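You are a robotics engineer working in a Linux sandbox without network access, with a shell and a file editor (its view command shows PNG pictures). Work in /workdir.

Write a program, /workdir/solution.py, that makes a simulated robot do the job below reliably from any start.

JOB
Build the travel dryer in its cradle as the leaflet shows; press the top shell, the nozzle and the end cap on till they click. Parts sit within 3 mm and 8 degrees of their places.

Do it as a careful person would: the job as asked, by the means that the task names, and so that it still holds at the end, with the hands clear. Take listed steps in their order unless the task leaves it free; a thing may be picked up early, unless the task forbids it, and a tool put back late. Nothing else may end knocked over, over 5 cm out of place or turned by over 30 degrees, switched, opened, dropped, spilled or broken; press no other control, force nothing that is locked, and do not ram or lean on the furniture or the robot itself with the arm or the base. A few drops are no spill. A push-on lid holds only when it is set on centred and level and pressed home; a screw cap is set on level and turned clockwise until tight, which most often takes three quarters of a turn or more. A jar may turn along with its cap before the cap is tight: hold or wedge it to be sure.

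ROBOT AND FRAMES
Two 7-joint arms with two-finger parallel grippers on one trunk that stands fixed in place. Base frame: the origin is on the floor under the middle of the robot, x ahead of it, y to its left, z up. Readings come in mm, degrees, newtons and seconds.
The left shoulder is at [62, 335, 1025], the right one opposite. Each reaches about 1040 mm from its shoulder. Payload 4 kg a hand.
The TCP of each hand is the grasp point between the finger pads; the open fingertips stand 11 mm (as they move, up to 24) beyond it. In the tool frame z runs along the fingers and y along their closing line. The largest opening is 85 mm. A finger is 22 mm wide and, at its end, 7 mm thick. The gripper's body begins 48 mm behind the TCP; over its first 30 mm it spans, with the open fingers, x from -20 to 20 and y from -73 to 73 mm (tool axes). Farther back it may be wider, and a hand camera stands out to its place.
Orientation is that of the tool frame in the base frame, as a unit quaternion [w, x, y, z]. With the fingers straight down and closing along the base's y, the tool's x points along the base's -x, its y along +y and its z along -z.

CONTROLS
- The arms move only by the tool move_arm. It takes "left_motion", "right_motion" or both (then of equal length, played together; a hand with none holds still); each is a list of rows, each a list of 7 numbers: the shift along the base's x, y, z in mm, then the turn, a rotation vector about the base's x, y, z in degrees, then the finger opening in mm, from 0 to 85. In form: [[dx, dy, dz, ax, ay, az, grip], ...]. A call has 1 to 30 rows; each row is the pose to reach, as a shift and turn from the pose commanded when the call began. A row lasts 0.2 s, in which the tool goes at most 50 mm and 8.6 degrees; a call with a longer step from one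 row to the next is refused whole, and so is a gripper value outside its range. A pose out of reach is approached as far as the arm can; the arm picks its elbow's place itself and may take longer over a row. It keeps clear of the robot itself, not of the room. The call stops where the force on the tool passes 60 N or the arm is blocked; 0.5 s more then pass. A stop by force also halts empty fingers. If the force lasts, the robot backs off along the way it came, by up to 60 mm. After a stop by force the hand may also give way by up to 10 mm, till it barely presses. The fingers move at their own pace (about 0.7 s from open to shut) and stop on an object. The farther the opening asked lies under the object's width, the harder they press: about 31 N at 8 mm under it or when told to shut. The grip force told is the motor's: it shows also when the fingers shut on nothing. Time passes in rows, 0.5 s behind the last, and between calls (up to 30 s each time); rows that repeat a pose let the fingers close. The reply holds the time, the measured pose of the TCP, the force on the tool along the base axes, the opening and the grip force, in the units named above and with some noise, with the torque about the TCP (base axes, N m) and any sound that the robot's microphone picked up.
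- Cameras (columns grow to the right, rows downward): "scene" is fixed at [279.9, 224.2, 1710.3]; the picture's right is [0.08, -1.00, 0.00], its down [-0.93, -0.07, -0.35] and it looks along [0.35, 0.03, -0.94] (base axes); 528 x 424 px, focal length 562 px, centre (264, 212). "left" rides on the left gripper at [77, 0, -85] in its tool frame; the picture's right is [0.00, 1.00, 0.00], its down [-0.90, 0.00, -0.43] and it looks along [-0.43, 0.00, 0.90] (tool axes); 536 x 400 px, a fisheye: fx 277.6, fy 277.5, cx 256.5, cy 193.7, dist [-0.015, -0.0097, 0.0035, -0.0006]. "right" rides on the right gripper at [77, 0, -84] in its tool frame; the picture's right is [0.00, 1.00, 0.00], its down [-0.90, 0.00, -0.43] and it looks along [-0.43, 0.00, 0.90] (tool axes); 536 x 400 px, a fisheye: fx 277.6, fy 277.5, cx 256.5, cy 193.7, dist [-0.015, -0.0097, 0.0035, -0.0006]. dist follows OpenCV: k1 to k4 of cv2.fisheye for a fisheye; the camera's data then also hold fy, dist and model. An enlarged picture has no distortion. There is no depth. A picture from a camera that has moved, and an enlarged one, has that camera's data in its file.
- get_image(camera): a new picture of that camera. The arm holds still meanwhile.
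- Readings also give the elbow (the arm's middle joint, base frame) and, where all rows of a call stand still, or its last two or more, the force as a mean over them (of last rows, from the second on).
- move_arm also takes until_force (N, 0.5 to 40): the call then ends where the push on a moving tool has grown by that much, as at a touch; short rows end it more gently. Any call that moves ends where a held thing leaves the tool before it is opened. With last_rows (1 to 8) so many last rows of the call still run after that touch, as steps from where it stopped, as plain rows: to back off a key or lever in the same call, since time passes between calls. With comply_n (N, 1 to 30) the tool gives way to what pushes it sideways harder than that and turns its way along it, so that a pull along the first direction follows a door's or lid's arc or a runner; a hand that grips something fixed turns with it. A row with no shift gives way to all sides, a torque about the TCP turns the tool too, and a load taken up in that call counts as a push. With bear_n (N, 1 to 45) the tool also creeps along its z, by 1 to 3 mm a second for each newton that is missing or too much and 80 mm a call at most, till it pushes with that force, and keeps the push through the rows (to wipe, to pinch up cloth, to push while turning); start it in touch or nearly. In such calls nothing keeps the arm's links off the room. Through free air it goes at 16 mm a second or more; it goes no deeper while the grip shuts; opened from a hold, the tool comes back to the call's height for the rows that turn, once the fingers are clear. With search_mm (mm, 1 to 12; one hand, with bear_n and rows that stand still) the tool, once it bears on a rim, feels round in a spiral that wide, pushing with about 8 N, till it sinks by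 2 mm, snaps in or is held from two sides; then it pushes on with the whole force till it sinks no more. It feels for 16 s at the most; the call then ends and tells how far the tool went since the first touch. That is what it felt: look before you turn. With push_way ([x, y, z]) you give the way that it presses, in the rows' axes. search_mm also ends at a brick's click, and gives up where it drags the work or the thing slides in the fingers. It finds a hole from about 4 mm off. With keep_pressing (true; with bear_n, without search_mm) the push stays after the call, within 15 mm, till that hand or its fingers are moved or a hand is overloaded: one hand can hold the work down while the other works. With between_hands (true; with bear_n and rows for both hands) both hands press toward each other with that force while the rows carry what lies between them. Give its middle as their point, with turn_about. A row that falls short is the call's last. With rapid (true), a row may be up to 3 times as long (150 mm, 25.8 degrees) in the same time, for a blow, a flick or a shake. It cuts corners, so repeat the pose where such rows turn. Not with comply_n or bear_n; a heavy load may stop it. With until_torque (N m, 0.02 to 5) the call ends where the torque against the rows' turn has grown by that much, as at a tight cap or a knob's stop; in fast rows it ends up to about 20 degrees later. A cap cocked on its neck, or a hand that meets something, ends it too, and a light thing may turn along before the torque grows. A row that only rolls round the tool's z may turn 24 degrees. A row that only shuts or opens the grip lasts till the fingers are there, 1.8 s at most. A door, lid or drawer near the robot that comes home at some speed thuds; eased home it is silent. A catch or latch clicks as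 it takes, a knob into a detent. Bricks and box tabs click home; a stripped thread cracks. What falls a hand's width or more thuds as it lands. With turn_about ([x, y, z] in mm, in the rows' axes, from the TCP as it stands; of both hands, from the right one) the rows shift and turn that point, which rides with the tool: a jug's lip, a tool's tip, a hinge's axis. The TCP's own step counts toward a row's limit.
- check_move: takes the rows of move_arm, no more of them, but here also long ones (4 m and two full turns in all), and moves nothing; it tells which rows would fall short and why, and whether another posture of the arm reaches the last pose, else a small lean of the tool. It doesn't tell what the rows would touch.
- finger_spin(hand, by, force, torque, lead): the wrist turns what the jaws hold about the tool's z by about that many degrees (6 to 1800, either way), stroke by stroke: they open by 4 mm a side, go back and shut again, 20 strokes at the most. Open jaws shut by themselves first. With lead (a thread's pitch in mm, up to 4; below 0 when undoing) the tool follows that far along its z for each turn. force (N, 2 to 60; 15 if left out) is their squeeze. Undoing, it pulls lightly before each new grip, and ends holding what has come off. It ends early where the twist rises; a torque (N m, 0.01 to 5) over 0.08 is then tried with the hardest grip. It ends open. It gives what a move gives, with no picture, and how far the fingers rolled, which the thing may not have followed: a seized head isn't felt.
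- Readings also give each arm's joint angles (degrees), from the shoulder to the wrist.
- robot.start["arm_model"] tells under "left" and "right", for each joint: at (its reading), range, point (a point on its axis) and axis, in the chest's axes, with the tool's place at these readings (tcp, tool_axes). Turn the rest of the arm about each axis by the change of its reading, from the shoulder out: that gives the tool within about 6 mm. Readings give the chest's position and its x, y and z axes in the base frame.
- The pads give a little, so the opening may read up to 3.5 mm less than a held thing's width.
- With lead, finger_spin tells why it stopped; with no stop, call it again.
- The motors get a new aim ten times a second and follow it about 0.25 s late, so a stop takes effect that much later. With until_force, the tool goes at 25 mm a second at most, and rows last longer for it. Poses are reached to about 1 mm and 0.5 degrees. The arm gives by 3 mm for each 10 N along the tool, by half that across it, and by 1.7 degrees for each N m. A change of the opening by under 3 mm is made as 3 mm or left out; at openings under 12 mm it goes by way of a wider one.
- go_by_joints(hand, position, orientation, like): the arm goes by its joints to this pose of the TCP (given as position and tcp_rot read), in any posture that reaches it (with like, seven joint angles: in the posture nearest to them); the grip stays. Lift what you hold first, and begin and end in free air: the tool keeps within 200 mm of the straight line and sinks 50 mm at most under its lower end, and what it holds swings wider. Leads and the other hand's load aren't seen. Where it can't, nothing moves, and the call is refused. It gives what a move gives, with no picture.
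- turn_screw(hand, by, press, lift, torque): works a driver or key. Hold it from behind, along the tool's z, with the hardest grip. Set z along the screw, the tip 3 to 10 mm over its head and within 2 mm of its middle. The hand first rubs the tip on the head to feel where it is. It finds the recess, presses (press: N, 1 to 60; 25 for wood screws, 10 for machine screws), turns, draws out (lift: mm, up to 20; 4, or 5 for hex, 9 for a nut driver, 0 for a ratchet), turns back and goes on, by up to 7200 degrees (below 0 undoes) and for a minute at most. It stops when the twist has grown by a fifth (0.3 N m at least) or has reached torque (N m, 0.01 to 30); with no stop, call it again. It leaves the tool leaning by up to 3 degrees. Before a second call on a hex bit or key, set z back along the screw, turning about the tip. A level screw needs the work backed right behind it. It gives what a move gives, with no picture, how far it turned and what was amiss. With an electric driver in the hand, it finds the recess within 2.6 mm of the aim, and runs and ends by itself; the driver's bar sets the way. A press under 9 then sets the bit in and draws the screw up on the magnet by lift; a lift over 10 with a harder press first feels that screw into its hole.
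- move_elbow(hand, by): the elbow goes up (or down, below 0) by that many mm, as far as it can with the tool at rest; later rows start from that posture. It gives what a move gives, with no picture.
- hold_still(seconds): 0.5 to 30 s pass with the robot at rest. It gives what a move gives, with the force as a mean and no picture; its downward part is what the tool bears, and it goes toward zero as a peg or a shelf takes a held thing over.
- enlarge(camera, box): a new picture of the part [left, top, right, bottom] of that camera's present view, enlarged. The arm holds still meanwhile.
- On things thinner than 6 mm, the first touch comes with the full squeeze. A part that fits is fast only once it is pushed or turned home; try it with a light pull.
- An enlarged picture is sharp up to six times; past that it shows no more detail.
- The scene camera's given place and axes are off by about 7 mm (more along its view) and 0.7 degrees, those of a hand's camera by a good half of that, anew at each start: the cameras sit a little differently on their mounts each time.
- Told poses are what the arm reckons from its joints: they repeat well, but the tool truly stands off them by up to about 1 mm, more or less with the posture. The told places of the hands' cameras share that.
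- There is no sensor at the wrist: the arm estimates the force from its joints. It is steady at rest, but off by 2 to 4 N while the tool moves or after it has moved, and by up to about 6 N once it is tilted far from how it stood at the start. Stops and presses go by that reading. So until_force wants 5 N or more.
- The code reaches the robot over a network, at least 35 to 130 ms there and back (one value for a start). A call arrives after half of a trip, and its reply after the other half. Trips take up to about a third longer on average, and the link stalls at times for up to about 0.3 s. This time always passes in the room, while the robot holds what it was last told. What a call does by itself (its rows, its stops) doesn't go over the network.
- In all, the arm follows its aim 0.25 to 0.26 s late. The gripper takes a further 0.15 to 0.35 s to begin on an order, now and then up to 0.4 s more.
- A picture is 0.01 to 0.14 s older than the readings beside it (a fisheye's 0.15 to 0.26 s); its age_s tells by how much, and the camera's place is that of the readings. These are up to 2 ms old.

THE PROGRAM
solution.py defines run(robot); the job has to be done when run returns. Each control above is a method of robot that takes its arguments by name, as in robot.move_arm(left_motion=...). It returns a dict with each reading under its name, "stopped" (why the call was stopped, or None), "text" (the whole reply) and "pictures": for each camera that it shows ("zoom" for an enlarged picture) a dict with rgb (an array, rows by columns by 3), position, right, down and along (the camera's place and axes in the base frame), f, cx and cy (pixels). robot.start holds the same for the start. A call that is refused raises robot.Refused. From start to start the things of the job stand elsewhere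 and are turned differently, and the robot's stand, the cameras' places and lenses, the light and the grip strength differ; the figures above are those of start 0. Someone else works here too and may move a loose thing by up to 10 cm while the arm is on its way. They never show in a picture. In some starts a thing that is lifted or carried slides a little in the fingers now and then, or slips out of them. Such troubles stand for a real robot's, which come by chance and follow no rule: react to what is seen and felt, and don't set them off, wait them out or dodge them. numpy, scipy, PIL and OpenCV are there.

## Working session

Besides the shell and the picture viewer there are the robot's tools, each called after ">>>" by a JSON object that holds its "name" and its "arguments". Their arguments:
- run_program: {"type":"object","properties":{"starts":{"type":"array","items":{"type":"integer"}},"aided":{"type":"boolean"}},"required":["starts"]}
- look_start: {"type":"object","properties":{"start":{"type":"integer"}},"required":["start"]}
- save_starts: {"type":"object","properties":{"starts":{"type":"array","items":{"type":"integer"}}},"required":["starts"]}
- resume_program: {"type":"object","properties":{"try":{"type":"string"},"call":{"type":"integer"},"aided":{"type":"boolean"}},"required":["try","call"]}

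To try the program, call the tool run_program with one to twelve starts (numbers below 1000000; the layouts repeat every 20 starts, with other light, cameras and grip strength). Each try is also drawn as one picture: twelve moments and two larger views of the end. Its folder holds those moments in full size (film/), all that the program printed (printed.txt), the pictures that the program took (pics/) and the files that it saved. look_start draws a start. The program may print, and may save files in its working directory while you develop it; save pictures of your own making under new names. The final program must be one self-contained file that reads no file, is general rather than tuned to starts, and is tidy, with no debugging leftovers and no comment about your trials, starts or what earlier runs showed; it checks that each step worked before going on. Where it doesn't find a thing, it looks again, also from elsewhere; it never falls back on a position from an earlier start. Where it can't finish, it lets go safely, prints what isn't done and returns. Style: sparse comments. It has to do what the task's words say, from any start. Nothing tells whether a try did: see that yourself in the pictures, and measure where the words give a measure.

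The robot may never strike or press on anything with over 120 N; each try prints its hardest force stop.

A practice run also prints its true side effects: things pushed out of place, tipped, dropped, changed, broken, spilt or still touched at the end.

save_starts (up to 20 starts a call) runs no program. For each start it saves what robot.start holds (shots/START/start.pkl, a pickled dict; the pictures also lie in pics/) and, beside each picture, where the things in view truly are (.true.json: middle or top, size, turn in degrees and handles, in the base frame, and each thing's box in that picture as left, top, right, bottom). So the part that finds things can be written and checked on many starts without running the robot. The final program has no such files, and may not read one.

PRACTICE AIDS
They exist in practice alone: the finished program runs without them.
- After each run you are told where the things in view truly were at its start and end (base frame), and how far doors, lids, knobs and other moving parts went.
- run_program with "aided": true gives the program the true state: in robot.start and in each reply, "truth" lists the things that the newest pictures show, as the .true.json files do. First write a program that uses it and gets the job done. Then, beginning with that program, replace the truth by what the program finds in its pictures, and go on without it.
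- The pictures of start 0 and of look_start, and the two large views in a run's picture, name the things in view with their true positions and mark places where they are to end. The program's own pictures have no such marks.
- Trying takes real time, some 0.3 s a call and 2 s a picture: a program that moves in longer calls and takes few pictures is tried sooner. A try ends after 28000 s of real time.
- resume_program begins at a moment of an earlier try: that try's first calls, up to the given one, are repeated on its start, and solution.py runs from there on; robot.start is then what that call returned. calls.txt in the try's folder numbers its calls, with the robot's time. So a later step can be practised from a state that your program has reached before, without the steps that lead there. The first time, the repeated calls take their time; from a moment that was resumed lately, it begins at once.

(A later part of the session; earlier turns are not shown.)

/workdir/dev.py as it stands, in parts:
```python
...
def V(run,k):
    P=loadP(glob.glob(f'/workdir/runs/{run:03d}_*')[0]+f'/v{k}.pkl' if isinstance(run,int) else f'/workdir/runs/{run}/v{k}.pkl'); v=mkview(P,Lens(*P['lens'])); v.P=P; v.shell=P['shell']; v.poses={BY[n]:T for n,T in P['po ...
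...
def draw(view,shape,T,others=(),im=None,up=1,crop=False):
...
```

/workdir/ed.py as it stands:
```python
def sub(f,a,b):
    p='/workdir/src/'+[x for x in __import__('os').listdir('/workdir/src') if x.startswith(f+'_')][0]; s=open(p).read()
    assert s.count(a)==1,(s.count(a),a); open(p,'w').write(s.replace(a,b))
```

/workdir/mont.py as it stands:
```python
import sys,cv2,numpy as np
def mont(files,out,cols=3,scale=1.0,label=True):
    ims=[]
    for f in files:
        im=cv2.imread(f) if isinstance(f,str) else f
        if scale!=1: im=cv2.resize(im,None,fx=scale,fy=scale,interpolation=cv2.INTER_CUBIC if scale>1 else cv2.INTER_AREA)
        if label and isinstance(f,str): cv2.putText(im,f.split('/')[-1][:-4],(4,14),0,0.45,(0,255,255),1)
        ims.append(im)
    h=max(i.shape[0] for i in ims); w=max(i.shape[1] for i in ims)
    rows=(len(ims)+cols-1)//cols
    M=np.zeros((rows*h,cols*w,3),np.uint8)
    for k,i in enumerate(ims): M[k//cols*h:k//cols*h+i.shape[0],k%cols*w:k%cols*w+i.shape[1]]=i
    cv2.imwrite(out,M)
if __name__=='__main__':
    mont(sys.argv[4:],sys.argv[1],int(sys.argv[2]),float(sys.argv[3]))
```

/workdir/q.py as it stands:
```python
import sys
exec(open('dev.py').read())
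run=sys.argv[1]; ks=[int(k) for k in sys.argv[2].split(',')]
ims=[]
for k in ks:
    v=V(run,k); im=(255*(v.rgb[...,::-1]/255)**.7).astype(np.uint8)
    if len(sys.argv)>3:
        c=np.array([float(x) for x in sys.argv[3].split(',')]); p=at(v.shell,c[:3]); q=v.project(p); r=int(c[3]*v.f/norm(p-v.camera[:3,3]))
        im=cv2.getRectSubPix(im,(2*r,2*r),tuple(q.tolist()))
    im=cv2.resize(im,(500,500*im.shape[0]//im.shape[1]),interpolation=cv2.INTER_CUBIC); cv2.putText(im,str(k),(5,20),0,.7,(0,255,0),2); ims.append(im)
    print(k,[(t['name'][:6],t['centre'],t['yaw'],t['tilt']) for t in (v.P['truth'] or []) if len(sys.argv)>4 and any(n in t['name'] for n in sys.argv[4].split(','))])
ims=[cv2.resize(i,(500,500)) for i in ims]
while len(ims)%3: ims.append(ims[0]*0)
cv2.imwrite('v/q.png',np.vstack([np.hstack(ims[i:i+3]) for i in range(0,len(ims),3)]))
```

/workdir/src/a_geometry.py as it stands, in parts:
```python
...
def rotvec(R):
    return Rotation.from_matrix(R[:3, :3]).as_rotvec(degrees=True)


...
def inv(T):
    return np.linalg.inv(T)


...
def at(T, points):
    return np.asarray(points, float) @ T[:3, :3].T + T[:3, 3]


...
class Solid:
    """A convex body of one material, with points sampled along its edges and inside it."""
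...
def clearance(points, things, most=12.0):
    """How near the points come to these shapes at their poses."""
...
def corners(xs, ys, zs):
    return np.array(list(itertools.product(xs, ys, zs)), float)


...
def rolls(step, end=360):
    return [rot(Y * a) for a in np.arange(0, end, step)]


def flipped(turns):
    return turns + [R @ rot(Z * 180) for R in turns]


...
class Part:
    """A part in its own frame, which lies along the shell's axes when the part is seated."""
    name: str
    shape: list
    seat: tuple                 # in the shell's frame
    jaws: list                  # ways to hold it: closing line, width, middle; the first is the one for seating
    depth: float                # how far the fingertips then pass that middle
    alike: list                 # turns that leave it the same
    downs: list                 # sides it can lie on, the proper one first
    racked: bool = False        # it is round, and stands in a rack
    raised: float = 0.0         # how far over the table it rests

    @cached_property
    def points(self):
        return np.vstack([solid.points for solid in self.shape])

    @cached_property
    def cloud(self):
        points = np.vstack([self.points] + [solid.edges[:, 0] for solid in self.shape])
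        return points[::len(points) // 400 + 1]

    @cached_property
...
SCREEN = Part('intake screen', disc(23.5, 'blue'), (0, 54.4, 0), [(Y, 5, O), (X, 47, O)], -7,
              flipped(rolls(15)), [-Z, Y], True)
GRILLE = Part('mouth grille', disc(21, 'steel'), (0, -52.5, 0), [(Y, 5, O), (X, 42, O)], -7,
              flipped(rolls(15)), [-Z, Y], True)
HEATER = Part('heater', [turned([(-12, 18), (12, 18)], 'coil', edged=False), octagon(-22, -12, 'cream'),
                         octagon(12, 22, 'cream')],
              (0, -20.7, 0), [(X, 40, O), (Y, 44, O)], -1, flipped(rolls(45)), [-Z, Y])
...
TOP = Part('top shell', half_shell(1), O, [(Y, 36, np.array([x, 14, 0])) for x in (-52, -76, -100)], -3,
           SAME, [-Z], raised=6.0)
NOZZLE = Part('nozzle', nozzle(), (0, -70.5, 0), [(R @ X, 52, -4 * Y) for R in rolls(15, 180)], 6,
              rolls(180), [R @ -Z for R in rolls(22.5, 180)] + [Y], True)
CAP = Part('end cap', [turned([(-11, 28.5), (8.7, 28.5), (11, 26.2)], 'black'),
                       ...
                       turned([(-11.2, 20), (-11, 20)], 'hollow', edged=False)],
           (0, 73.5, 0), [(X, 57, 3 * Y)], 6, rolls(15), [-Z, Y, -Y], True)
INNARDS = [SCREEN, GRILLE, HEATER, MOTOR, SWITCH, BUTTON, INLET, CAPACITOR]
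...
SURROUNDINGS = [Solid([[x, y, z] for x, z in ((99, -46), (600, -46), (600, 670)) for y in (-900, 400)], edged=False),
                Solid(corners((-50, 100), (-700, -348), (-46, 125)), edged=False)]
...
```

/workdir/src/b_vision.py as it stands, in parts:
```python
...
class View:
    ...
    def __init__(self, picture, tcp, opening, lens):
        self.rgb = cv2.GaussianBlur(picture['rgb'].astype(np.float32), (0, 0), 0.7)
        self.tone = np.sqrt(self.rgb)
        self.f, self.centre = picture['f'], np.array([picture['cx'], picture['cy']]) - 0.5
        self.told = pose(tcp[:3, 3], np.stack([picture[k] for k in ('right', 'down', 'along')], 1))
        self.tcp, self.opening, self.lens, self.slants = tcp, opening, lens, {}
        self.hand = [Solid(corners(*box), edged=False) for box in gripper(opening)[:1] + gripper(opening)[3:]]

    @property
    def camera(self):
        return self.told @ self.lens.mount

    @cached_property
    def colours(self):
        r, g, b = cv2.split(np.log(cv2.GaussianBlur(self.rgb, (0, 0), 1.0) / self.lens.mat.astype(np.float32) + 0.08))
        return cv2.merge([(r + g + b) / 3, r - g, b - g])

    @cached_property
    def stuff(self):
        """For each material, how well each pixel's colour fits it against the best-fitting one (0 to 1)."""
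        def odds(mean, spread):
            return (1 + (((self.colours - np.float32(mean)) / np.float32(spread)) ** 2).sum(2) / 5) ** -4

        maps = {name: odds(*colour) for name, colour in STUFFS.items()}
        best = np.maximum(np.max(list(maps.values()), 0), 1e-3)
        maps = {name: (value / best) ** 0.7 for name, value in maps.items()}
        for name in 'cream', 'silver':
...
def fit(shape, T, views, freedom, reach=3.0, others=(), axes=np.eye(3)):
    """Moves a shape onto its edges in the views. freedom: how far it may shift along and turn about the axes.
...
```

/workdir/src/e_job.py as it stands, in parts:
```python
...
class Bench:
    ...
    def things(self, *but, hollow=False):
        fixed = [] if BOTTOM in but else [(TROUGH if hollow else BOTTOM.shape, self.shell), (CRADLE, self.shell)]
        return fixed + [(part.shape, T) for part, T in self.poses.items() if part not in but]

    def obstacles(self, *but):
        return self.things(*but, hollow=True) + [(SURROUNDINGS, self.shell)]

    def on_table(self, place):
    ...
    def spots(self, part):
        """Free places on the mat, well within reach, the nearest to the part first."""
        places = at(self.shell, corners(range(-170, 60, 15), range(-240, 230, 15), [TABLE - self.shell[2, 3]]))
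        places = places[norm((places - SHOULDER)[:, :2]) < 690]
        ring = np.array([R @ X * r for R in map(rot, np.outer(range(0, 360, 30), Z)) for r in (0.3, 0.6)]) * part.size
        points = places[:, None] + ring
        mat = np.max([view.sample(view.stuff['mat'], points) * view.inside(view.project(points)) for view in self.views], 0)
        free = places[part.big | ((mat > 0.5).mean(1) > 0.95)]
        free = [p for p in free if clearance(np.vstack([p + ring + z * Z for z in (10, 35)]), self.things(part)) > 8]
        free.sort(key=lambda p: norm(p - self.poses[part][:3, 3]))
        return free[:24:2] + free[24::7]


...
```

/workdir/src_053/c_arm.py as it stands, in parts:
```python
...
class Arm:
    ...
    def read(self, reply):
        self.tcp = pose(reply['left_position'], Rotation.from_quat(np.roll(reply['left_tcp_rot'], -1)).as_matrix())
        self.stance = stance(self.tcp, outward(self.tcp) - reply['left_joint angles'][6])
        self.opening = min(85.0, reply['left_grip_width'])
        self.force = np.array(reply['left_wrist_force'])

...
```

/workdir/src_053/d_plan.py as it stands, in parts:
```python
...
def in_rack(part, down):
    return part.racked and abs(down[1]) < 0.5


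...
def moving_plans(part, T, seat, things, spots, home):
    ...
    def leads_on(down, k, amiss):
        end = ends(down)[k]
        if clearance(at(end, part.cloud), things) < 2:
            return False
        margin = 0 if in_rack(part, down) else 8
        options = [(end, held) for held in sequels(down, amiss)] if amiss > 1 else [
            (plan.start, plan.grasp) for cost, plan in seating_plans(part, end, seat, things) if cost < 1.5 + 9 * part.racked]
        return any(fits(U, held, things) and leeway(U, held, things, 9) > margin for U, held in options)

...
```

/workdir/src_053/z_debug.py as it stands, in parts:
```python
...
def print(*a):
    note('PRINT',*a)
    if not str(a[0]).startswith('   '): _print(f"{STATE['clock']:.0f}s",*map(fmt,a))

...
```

View /workdir/v/q.png

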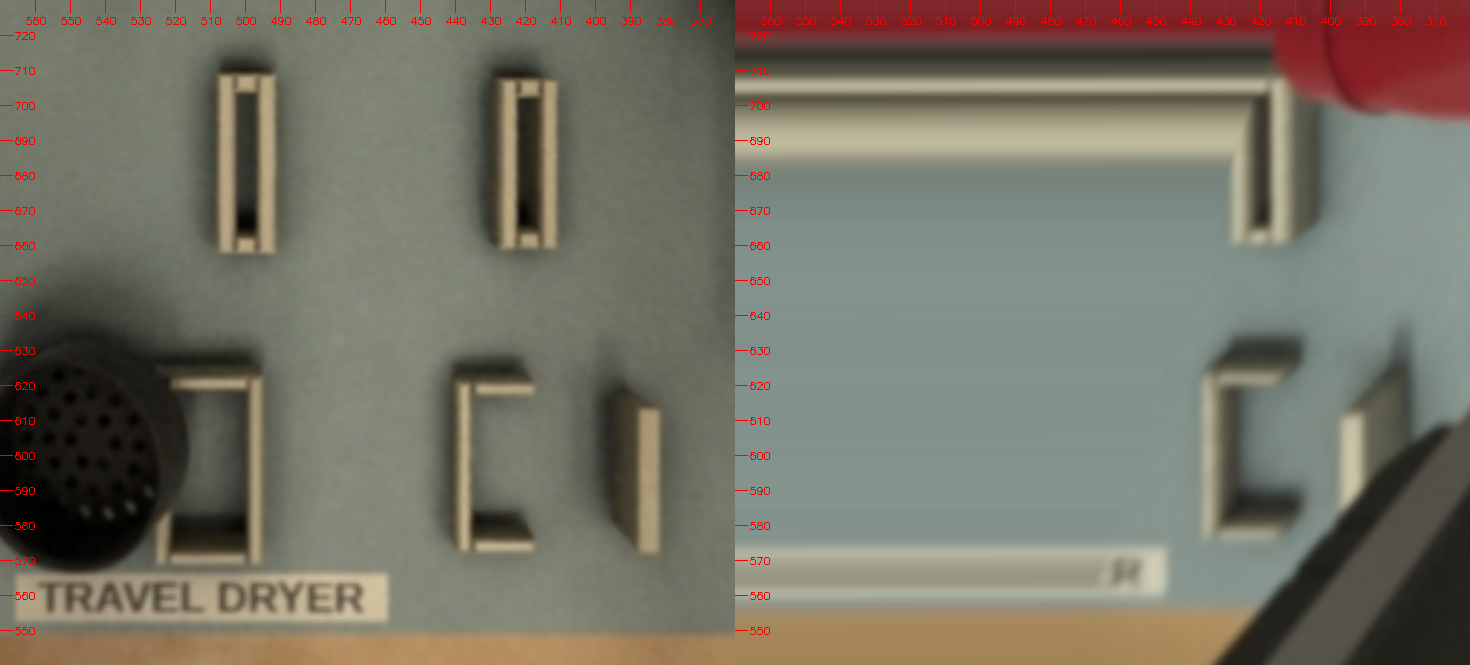

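```bash
cd /workdir && cat > e4.py <<'EOF'
from ed import sub
sub('a','''    racked: bool = False        # it is round, and stands in a rack
''','''    rack: tuple = ()            # what a round part stands in: boxes as half width, y range and height
''')
sub('a','''    @cached_property
    def points(self):''','''    @property
    def racked(self):
        return bool(self.rack)

    @cached_property
    def rack_shape(self):
        table = self.points[:, 2].min()
        return [Solid(corners((-x, x), ys, (table, table + height)), edged=False) for x, ys, height in self.rack]

    @cached_property
    def points(self):''')
sub('a','''              flipped(rolls(15)), [-Z, Y], True)
GRILLE''','''              flipped(rolls(15)), [-Z, Y], [(25.5, (-8.5, 8.5), 9)])
GRILLE''')
sub('a','''              flipped(rolls(15)), [-Z, Y], True)
HEATER''','''              flipped(rolls(15)), [-Z, Y], [(24, (-8.5, 8.5), 9)])
HEATER''')
sub('a','''rolls(22.5, 180)] + [Y], True)''','''rolls(22.5, 180)] + [Y], [(24.5, (-7, 16), 8), (21, (-39, -33), 17)])''')
sub('a','''rolls(15), [-Z, Y, -Y], True)''','''rolls(15), [-Z, Y, -Y], [(27, (-15.5, 15.5), 9)])''')
sub('e','''        return self.things(*but, hollow=True) + [(SURROUNDINGS, self.shell)]
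''','''        racks = [(part.rack_shape, T) for part, T in self.homes.items()]
        return self.things(*but, hollow=True) + racks + [(SURROUNDINGS, self.shell)]
''')
sub('e','''for z in (10, 35)]), self.things(part)) > 8]''','''for z in (8, 35)]), self.obstacles(part)) > 8]''')
sub('d','''        if clearance(at(end, part.cloud), things) < 2:
''','''        if clearance(at(end, part.cloud), [thing for thing in things if not (in_rack(part, down) and thing[1] is home)]) < 2:
''')
EOF
python3 e4.py; F='refit|push|pull| in hand|survey'; grep -vE "$F" runs/054_start46/log.txt | grep -A8 "DROP cold" | cut -c1-200; python3 q.py 054_start46 45,46,47,48,49,50 -31,29,-35,50 >/dev/null
```

```text
338s c231 p39 DROP cold shot button 0.69 cold s [712, 322, 746] -94 90
338s c231 p39 PRINT cold shot button: it slipped from the fingers; trying again
342s c235 p40 cold shot button leads [] [] TRUE [712, 322, 746] -94 90
348s c241 p43 cold shot button changes [[0.81 [739.8 225.7 778.0]] [0.74 [802.7 424.0 754.0]] [0.57 [738.6 365.1 778.0]] [0.54 [804.5 413.2 754.0]]]
356s c245 p45 cold shot button examine [739.8 225.7 778.0] [0.05 0.05 0.05 0.05] T[735.2 237.2 776.6][-136.0 111.9 -2.3] TRUE [712, 322, 746] -94 90
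373s c249 p47 cold shot button examine [802.7 424.0 754.0] [0.01 0.01 0.01 0.01] T[808.7 421.3 756.0][28.5 -43.6 82.5] TRUE [712, 322, 746] -94 90
390s c253 p49 cold shot button examine [738.6 365.1 778.0] [0.68 0.47 0.43 0.39] T[735.1 347.7 780.0][44.6 65.3 82.2] TRUE [712, 322, 746] -94 90
390s c253 p49 PRINT cold shot button: the hand has no way to take it; trying again
420s c259 p51 cold shot button examine [736.0 347.5 777.6] [0.60 0.47 0.45 0.42] T[735.9 348.2 780.9][-18.1 -4.5 98.6] TRUE [712, 322, 746] -94 90
```

View /workdir/v/q.png

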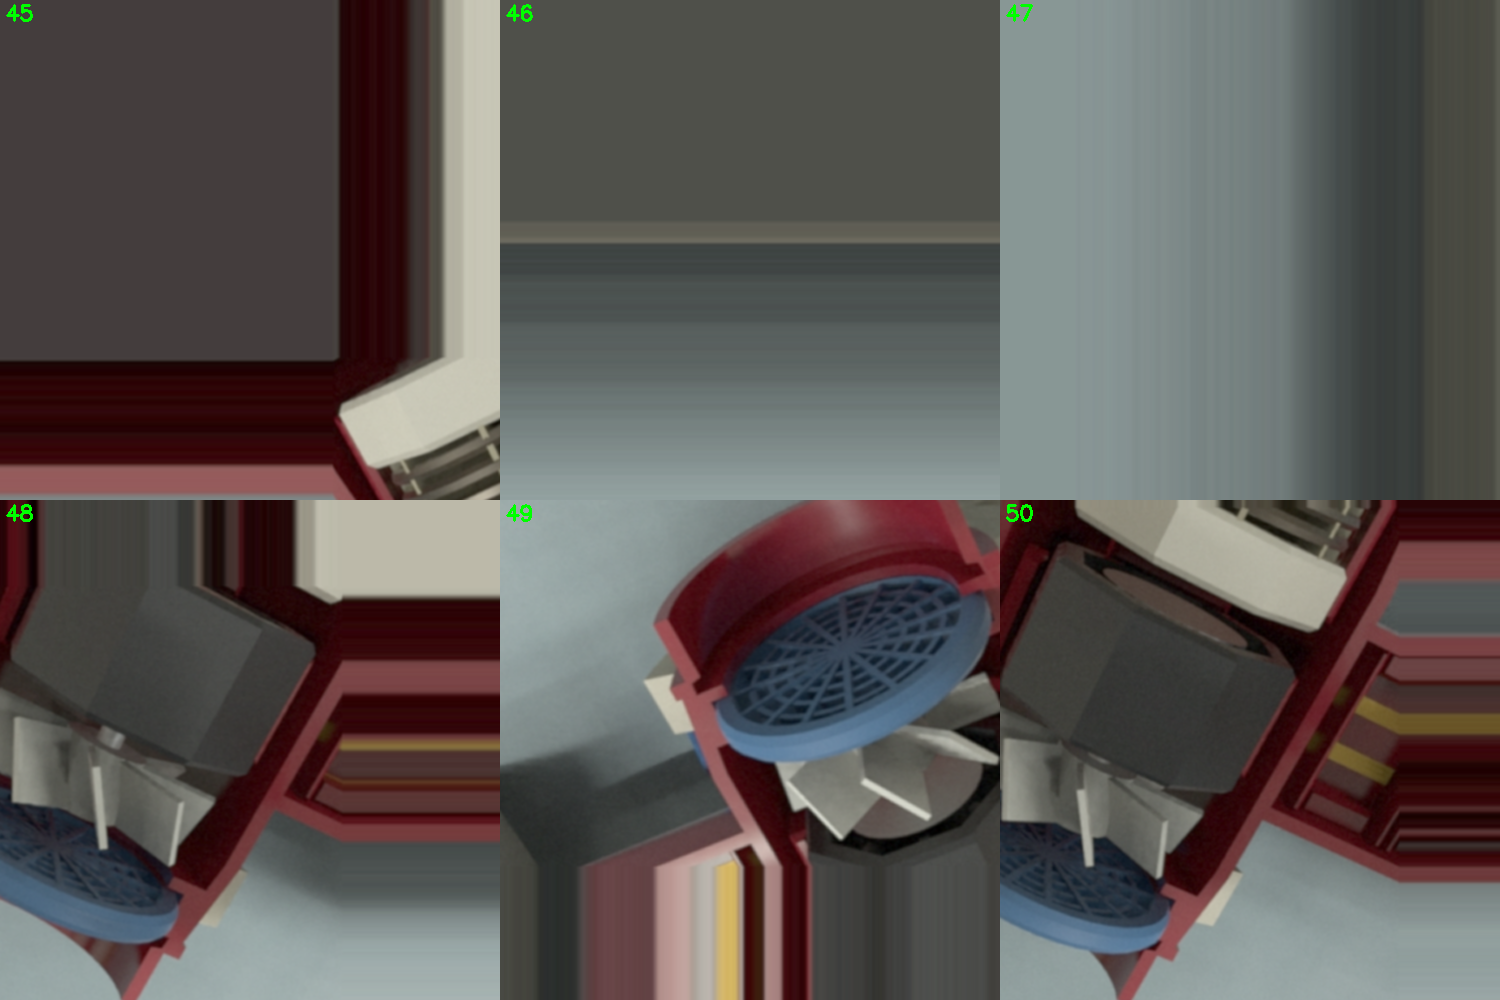

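```bash
cd /workdir && cat > t8.py <<'EOF'
import glob,re,numpy as np
for f in sorted(glob.glob('runs/0[2-9]*/log.txt')):
    take=None; grip=None
    for l in open(f):
        if m:=re.match(r'(\d+)s \S+ \S+ (.*) take \[(\S+) (\S+) (\S+).*put \[(\S+) (\S+) (\S+).* (\S+) (True|False)',l): take=m
        if m:=re.match(r'(\d+)s .* grip ',l): grip=int(m[1])
        if (m:=re.match(r'(\d+)s .*left the tool.*\[(\S+) (\S+) (\S+) ',l)) and take:
            a=np.array(take.groups()[2:5],float); b=np.array(take.groups()[5:8],float); p=np.array(m.groups()[1:],float)
            print(f.split('/')[1],take[2][:12],take[9],'t',int(m[1])-grip,'moved',int(np.hypot(*(p-a)[:2])),'of',int(np.hypot(*(b-a)[:2])),'up',int(p[2]-a[2]))
EOF
python3 t8.py
```

```text
026_start1 heater 40 t 5 moved 85 of 180 up 78
026_start1 heater 40 t 4 moved 149 of 232 up 78
026_start2 fan motor 38.5 t 3 moved 88 of 87 up 28
026_start5 capacitor 22 t 4 moved 128 of 310 up 70
035_start0 end cap 57 t 25 moved 18 of 2 up 10
041_start27 top shell 36 t 1 moved 0 of 170 up 75
041_start36 cold shot bu 32 t 5 moved 155 of 222 up 64
041_start5 capacitor 22 t 4 moved 219 of 311 up 63
053_start40 mouth grille 5 t 2 moved 1 of 189 up 65
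053_start44 intake scree 47 t 17 moved 23 of 23 up 14
053_start44 mouth grille 5 t 2 moved 0 of 195 up 65
053_start44 switch block 34 t 3 moved 104 of 197 up 56
053_start59 end cap 57 t 7 moved 174 of 207 up 35
054_start44 intake scree 5 t 2 moved 0 of 164 up 57
054_start44 intake scree 47 t 1 moved 0 of 312 up 47
```

```bash
cd /workdir && grep -B6 "not between" runs/054_start{71,65,40,42,79}/log.txt | grep -vE "refit|short \[|push|pull|slid|^--" | cut -c15-200
```

```text
71/log.txt-530s c393 p67 capacitor sits 0.91 [-0.54 -0.81 0.13] [-1.7 1.4 1.2] TRUE [641, 306, 785] -90 0
71/log.txt-530s c394 p67 top shell take [720.1 106.1 771.7 85.8 1.1 -6.3 0.00] put [692.2 306.2 811.4 -0.14 0.00 -0.00 0.00] 36 True
71/log.txt-550s c397 p68 top shell glance [0.52 0.52] T[737.7 160.5 750.8][-1.6 -6.7 86.1]
71/log.txt-550s c398 p68 top shell take [718.0 108.3 772.4 86.2 3.1 -5.5 0.00] put [692.2 306.2 811.4 -0.14 0.00 -0.00 0.00] 36 True
71/log.txt-560s c403 p68 top shell grip 36.0 [-0.08 -0.21 -0.01]
71/log.txt-560s c404 p69 top shell in hand 0.35 [-1.2 1.3 0.00]
71/log.txt:562s c405 p69 PRINT top shell: it is not between the fingers as it should be; trying again
71/log.txt-575s c413 p72 capacitor sits 0.94 [-0.68 -0.93 0.12] [-1.4 1.8 1.1] TRUE [641, 306, 785] -90 0
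71/log.txt-575s c414 p72 top shell take [716.5 84.4 771.0 86.2 3.1 -5.5 0.00] put [668.2 306.2 811.4 -0.10 0.00 -0.00 0.00] 36 True
71/log.txt-593s c417 p73 top shell glance [0.75 0.59] T[736.7 160.2 750.9][-1.6 -6.8 86.0]
71/log.txt-593s c418 p73 top shell take [715.4 84.1 771.0 86.1 3.1 -5.5 0.00] put [668.2 306.2 811.4 -0.10 0.00 -0.00 0.00] 36 True
71/log.txt-600s c421 p73 top shell grip 36.0 [-0.04 0.71 0.37]
71/log.txt-600s c422 p74 top shell in hand 0.23 [-1.6 0.95 0.00]
71/log.txt:602s c423 p74 PRINT top shell: it is not between the fingers as it should be; trying again
65/log.txt-560s c357 p61 capacitor sits 0.98 [-0.39 -0.20 0.06] [-0.33 0.60 0.11] TRUE [642, 407, 785] 90 0
65/log.txt-560s c358 p61 top shell take [637.9 219.0 772.1 30.0 0.00 -0.00 0.00] put [691.0 407.1 811.4 -0.06 0.00 -0.00 0.00] 36 True
65/log.txt-564s c361 p62 top shell glance [0.73 0.42] T[691.2 234.0 749.1][-4.2 -4.0 30.2]
65/log.txt-564s c362 p62 top shell take [637.1 221.3 771.4 30.2 -3.0 -4.9 0.00] put [691.0 407.1 811.4 -0.06 0.00 -0.00 0.00] 36 True
65/log.txt-571s c365 p62 top shell grip 36.0 [0.53 -0.54 0.37]
65/log.txt-571s c366 p63 top shell in hand 0.34 [-1.5 0.02 0.00]
65/log.txt:573s c367 p63 PRINT top shell: it is not between the fingers as it should be; trying again
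65/log.txt-578s c371 p64 capacitor sits 0.98 [-0.09 -0.23 0.07] [-0.85 0.86 0.32] TRUE [642, 407, 785] 90 0
65/log.txt-578s c372 p64 top shell take [616.4 209.2 770.2 30.2 -3.0 -4.9 0.00] put [667.0 406.8 811.4 -0.08 0.00 -0.00 0.00] 36 True
65/log.txt-582s c375 p65 top shell glance [0.79 0.45] T[689.2 235.1 748.9][-4.3 -3.9 30.0]
65/log.txt-582s c376 p65 top shell take [614.4 210.5 770.2 30.1 -3.1 -4.9 0.00] put [667.0 406.8 811.4 -0.08 0.00 -0.00 0.00] 36 True
65/log.txt-590s c381 p65 top shell grip 36.0 [-0.08 -0.21 -0.16]
65/log.txt-590s c382 p66 top shell in hand 0.35 [0.20 -0.03 0.00]
65/log.txt:592s c383 p66 PRINT top shell: it is not between the fingers as it should be; trying again
40/log.txt-526s c404 p52 cord inlet sits 0.66 [0.19 -0.22 0.02] [0.04 1.2 -0.52] TRUE [618, 306, 785] -90 0
40/log.txt-526s c405 p52 capacitor take [572.7 269.8 776.7 58.1 0.00 -0.00 0.00] put [643.3 306.6 810.6 -0.03 0.00 -0.00 0.00] 22 True
40/log.txt-531s c409 p53 capacitor glance [0.92 0.92 0.45] T[570.2 270.6 750.5][-0.00 -0.00 56.2]
40/log.txt-531s c410 p53 capacitor take [570.2 270.6 776.7 56.2 -0.00 -0.00 0.00] put [643.3 306.6 810.6 -0.03 0.00 -0.00 0.00] 22 True
40/log.txt-538s c415 p53 capacitor grip 12.8 [-0.27 0.35 -0.15]
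40/log.txt-538s c416 p54 capacitor in hand 0.20 [0.72 -0.44 0.00]
40/log.txt:540s c417 p54 PRINT capacitor: it is not between the fingers as it should be; trying again
42/log.txt-320s c235 p35 cold shot button sits 0.88 [-0.35 -0.31 -0.02] [-1.9 1.6 0.34] TRUE [699, 250, 785] -90 0
42/log.txt-320s c236 p35 cord inlet take [814.7 232.2 768.0 -155.8 6.2 -13.7 0.00] put [703.1 134.6 768.0 -150.0 7.5 -13.0 0.00] 24 False
42/log.txt-329s c241 p36 cord inlet glance [0.82 0.58 0.48] T[818.4 233.4 750.5][-0.00 0.00 23.4]
42/log.txt-329s c242 p36 cord inlet take [814.1 231.5 768.0 -156.6 6.0 -13.8 0.00] put [688.2 149.8 768.0 -150.0 7.5 -13.0 0.00] 24 False
42/log.txt-337s c247 p36 cord inlet grip 15.2 [0.25 -1.0 0.37]
42/log.txt:338s c248 p36 PRINT cord inlet: it is not between the fingers as it should be; trying again
79/log.txt-257s c163 p33 switch block sits 0.94 [0.04 0.16 0.21] [1.0 0.61 0.26] TRUE [671, 301, 785] -90 0
79/log.txt-257s c164 p33 cold shot button take [577.7 328.1 768.1 2.4 0.00 -0.00 0.00] put [570.5 294.3 768.1 30.0 0.00 -0.00 0.00] 32 False
79/log.txt-263s c168 p34 cold shot button glance [0.93 0.45 0.39] T[576.6 321.4 750.5][-0.00 0.00 -178.0]
79/log.txt-263s c169 p34 cold shot button take [576.4 327.4 768.1 2.0 0.00 0.00 -0.00] put [570.5 294.3 768.1 30.0 0.00 -0.00 0.00] 32 False
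79/log.txt-269s c172 p34 cold shot button grip 22.8 [-0.06 -0.32 0.15]
79/log.txt:270s c173 p34 PRINT cold shot button: it is not between the fingers as it should be; trying again
```

```bash
cd /workdir && grep -A14 "602s" runs/054_start71/log.txt | grep -E "top|short" | cut -c1-170; cat > t9.py <<'EOF'
exec(open('dev.py').read())
ims=[]
for run,k in ('054_start71',68),('054_start71',69),('054_start71',74),('054_start65',62),('054_start65',63),('054_start65',66):
    v=V(run,k); T=v.poses[TOP]; 
    U,share=fit(TOP.shape,T,[v],[3,3,3,4,4,3],3,[])
    print(run,k,[ (t['centre'],t['yaw'],t['tilt']) for t in v.P['truth'] if t['name']=='top shell'],T[:3,3],rotvec(T),'free',U[:3,3],rotvec(U),round(share,2))
    ims.append(cv2.resize(draw(v,TOP.shape,T,[]),(500,500)))
cv2.imwrite('v/q.png',np.vstack([np.hstack(ims[i:i+3]) for i in range(0,len(ims),3)]))
EOF
python3 t9.py
```

```text
602s c423 p74 PRINT top shell: it is not between the fingers as it should be; trying again
616s c432 p77 top shell take [713.8 60.2 769.6 86.1 3.1 -5.5 0.00] put [644.2 306.8 811.4 -0.05 0.00 -0.00 0.00] 36 True
636s c435 p78 top shell glance [0.82 0.58] T[737.3 158.8 751.2][-1.6 -6.9 86.0]
636s c436 p78 top shell take [714.3 58.7 769.6 86.1 3.2 -5.6 0.00] put [644.2 306.8 811.4 -0.05 0.00 -0.00 0.00] 36 True
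645s c441 p78 top shell grip 36.0 [-0.24 -0.24 -0.32]
054_start71 68 [([733.0, 107.0, 761.0], -4.0, 6)] [740.62 157.43 748.6 ] [-3.77 -5.88 85.68] free [738.45 160.02 746.19] [-1.58 -6.72 86.12] 0.75
054_start71 69 [([733.0, 107.0, 761.0], -4.0, 6)] [737.71 160.51 750.82] [-1.64 -6.73 86.12] free [738.21 159.69 747.71] [-2.   -6.47 86.05] 0.7
054_start71 74 [([733.0, 107.0, 761.0], -4.0, 6)] [736.68 160.21 750.91] [-1.63 -6.77 86.04] free [737.57 159.5  746.33] [-1.36 -5.17 86.27] 0.73
054_start65 62 [([644.0, 207.0, 761.0], -60.0, 6)] [689.96 232.89 746.  ] [ 0.  0. 30.] free [691.02 233.61 746.83] [-3.84 -3.92 30.12] 0.74
054_start65 63 [([644.0, 208.0, 761.0], -60.0, 6)] [691.16 234.05 749.1 ] [-4.24 -4.02 30.15] free [690.48 234.32 746.81] [-4.45 -3.92 30.04] 0.77
054_start65 66 [([643.0, 210.0, 761.0], -61.0, 6)] [689.19 235.11 748.9 ] [-4.35 -3.93 30.04] free [690.15 235.14 745.7 ] [-4.04 -3.27 29.43] 0.7
```

View /workdir/v/q.png

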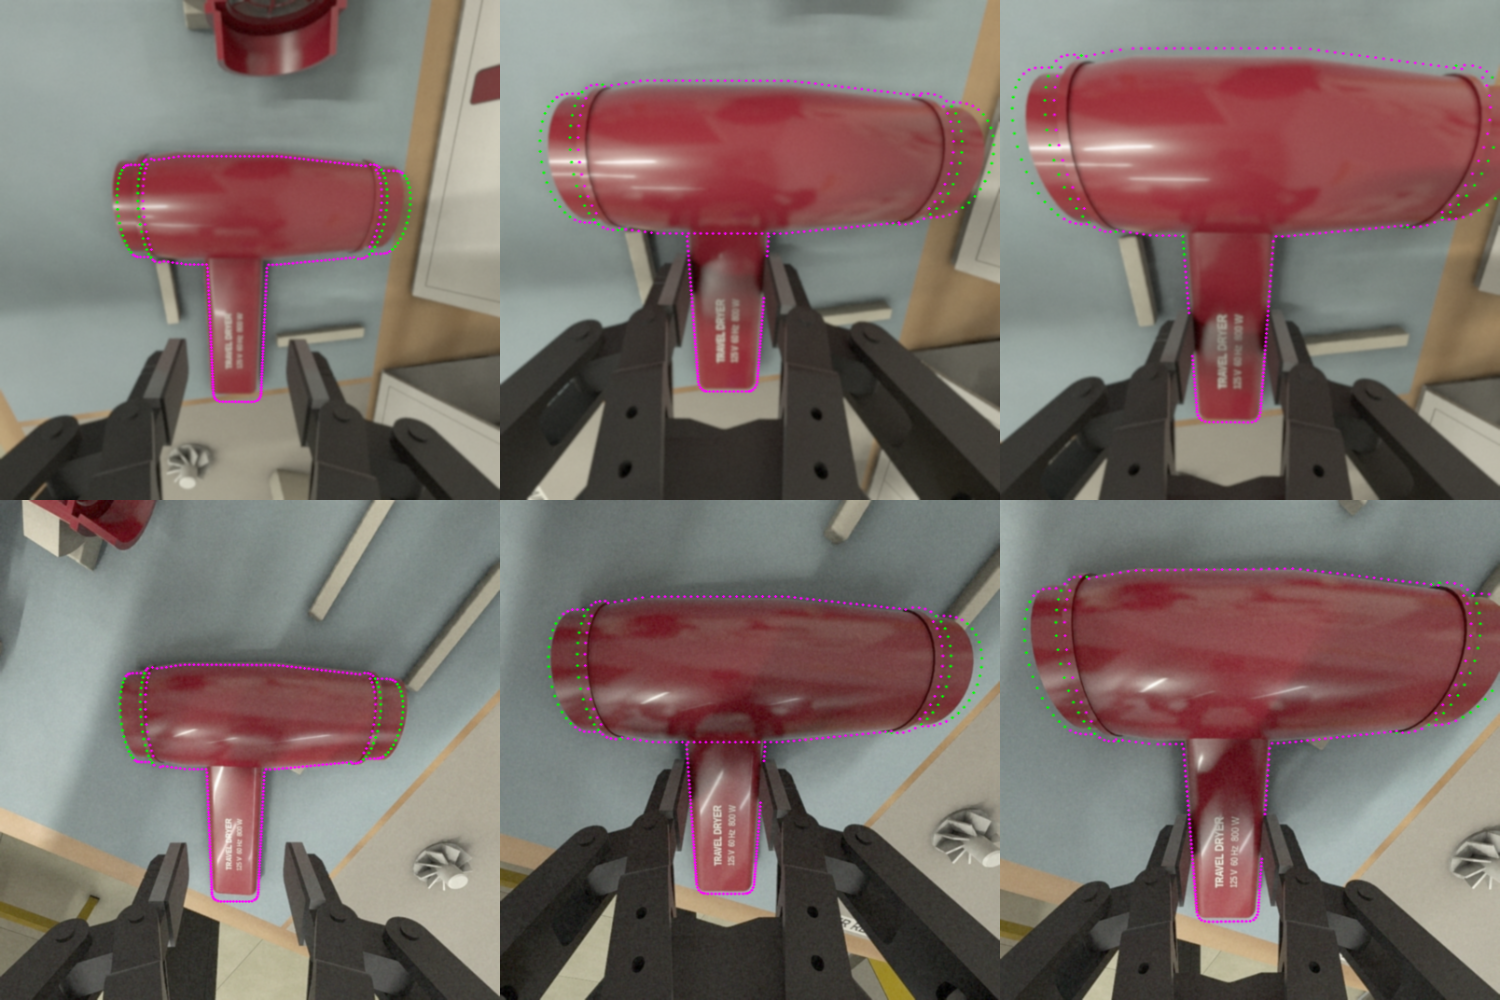

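```bash
cd /workdir && cat > t10.py <<'EOF'
exec(open('dev.py').read())
import re
for f in sorted(glob.glob('runs/05[34]_*/log.txt')):
    run=f.split('/')[1]
    for l in open(f):
        if m:=re.match(r'\S+ \S+ p(\d+) top shell in hand (.*)',l):
            v=V(run,int(m[1])); T=v.poses[TOP]; out=[]
            for fr,reach in ([1,.5,0,0,.3,0],1.5),([1,.5,3,0,.3,0],3),([1.5,1,3,1,1,1],3):
                U,share=fit(TOP.shape,T,[v],fr,reach,[],v.tcp[:3,:3]); out.append(f"{share:.2f} {(inv(v.tcp)@U-inv(v.tcp)@T)[:3,3].round(1)}")
            print(run,m[2],'|',' | '.join(out))
EOF
python3 t10.py
```

```text
053_start42 0.50 [-0.23 0.39 0.00] | 0.47 [-0.2  0.4 -0. ] | 0.63 [-0.3  0.6 -1.8] | 0.66 [-0.3  0.1 -1.1]
053_start44 0.73 [-0.82 -0.15 0.00] | 0.71 [-0.8 -0.2  0. ] | 0.74 [-0.7 -0.2  0.3] | 0.76 [-0.8 -0.2  0.3]
053_start46 0.61 [-0.12 -0.27 -0.00] | 0.60 [-0.1 -0.5 -0. ] | 0.69 [-0.   0.1 -0.9] | 0.69 [-0.1 -0.1 -0.9]
053_start49 0.61 [0.03 -0.62 -0.00] | 0.55 [ 0.3 -0.7 -0. ] | 0.75 [ 0.1 -0.4 -1.3] | 0.75 [ 0.1 -0.4 -1.4]
053_start49 0.77 [-0.55 -0.07 0.00] | 0.76 [-0.6 -0.4  0. ] | 0.81 [-0.5 -0.4  0.4] | 0.81 [-0.5 -0.4  0.3]
053_start52 0.67 [-0.55 -0.45 0.00] | 0.68 [-0.6 -0.7  0. ] | 0.73 [-0.5 -0.8  0.5] | 0.75 [-0.5 -0.7  0.4]
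053_start52 0.60 [0.17 0.32 0.00] | 0.59 [0.2 0.5 0. ] | 0.75 [0.2 0.2 0.9] | 0.78 [0.2 0.2 0.8]
053_start53 0.68 [-0.09 -0.18 -0.00] | 0.69 [-0.1 -0.1 -0. ] | 0.73 [-0.2 -0.  -0.4] | 0.75 [-0.2  0.  -0.4]
053_start53 0.50 [-0.61 0.78 0.00] | 0.49 [-0.6  0.1  0. ] | 0.78 [-0.7 -1.   2.1] | 0.80 [-0.8 -0.9  2.1]
053_start59 0.66 [-0.39 0.03 -0.00] | 0.66 [-0.4  0.6 -0. ] | 0.69 [-0.4  0.6 -0.2] | 0.72 [-0.5  0.2 -0.1]
054_start40 0.59 [-0.10 -0.74 -0.00] | 0.59 [-0.1 -0.6 -0. ] | 0.73 [-0.2 -0.2 -1. ] | 0.74 [-0.2 -0.1 -1. ]
054_start41 0.53 [-0.76 -0.58 -0.00] | 0.59 [-0.7 -1.  -0. ] | 0.70 [-0.2 -0.5 -1.3] | 0.71 [-0.2 -0.4 -1.3]
054_start42 0.61 [-0.99 -0.16 0.00] | 0.62 [-1. -0.  0.] | 0.74 [-1.  -0.1  0.7] | 0.74 [-1.  -0.1  0.7]
054_start51 0.45 [-0.76 0.57 0.00] | 0.41 [-0.9  0.7  0. ] | 0.72 [-0.   0.5  2.1] | 0.73 [0.  0.6 2.1]
054_start57 0.49 [0.12 1.2 0.00] | 0.47 [0.1 1.7 0. ] | 0.76 [-0.4  0.   2.9] | 0.77 [-0.4  0.2  2.9]
054_start63 0.67 [-0.91 -0.11 0.00] | 0.67 [-0.9 -0.1  0. ] | 0.77 [-0.9 -0.2  0.6] | 0.76 [-0.9 -0.3  0.6]
054_start65 0.62 [-0.17 -0.67 -0.00] | 0.58 [-0.2 -0.5 -0. ] | 0.74 [ 0.  0. -1.] | 0.75 [-0.1  0.  -1. ]
054_start65 0.34 [-1.5 0.02 0.00] | 0.38 [-0.6  0.2  0. ] | 0.74 [-0.6 -0.7  2.2] | 0.77 [-0.6 -0.7  2.2]
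054_start65 0.35 [0.20 -0.03 0.00] | 0.36 [ 0.5 -0.1  0. ] | 0.63 [ 0.4 -0.3  3.5] | 0.70 [0.7 0.2 3.3]
054_start65 0.59 [1.5 0.34 0.00] | 0.58 [1.5 0.2 0. ] | 0.71 [ 0.4 -0.1  2. ] | 0.72 [ 0.6 -0.8  3.4]
054_start71 0.35 [-1.2 1.3 0.00] | 0.35 [-1.8  0.8  0. ] | 0.70 [-1.   0.2  3. ] | 0.69 [-1.   0.3  3.1]
054_start71 0.23 [-1.6 0.95 0.00] | 0.37 [0.7 1.8 0. ] | 0.63 [-0.8  0.1  4.6] | 0.73 [-0.9  0.4  4.6]
054_start71 0.60 [2.0 0.88 0.00] | 0.55 [2.  0.7 0. ] | 0.81 [0.4 0.4 3.1] | 0.77 [0.5 0.4 3.1]
054_start79 0.39 [-0.77 1.2 0.00] | 0.35 [-0.9  0.9  0. ] | 0.72 [-0.5 -0.3  3.1] | 0.73 [-0.5 -0.3  3.1]
```

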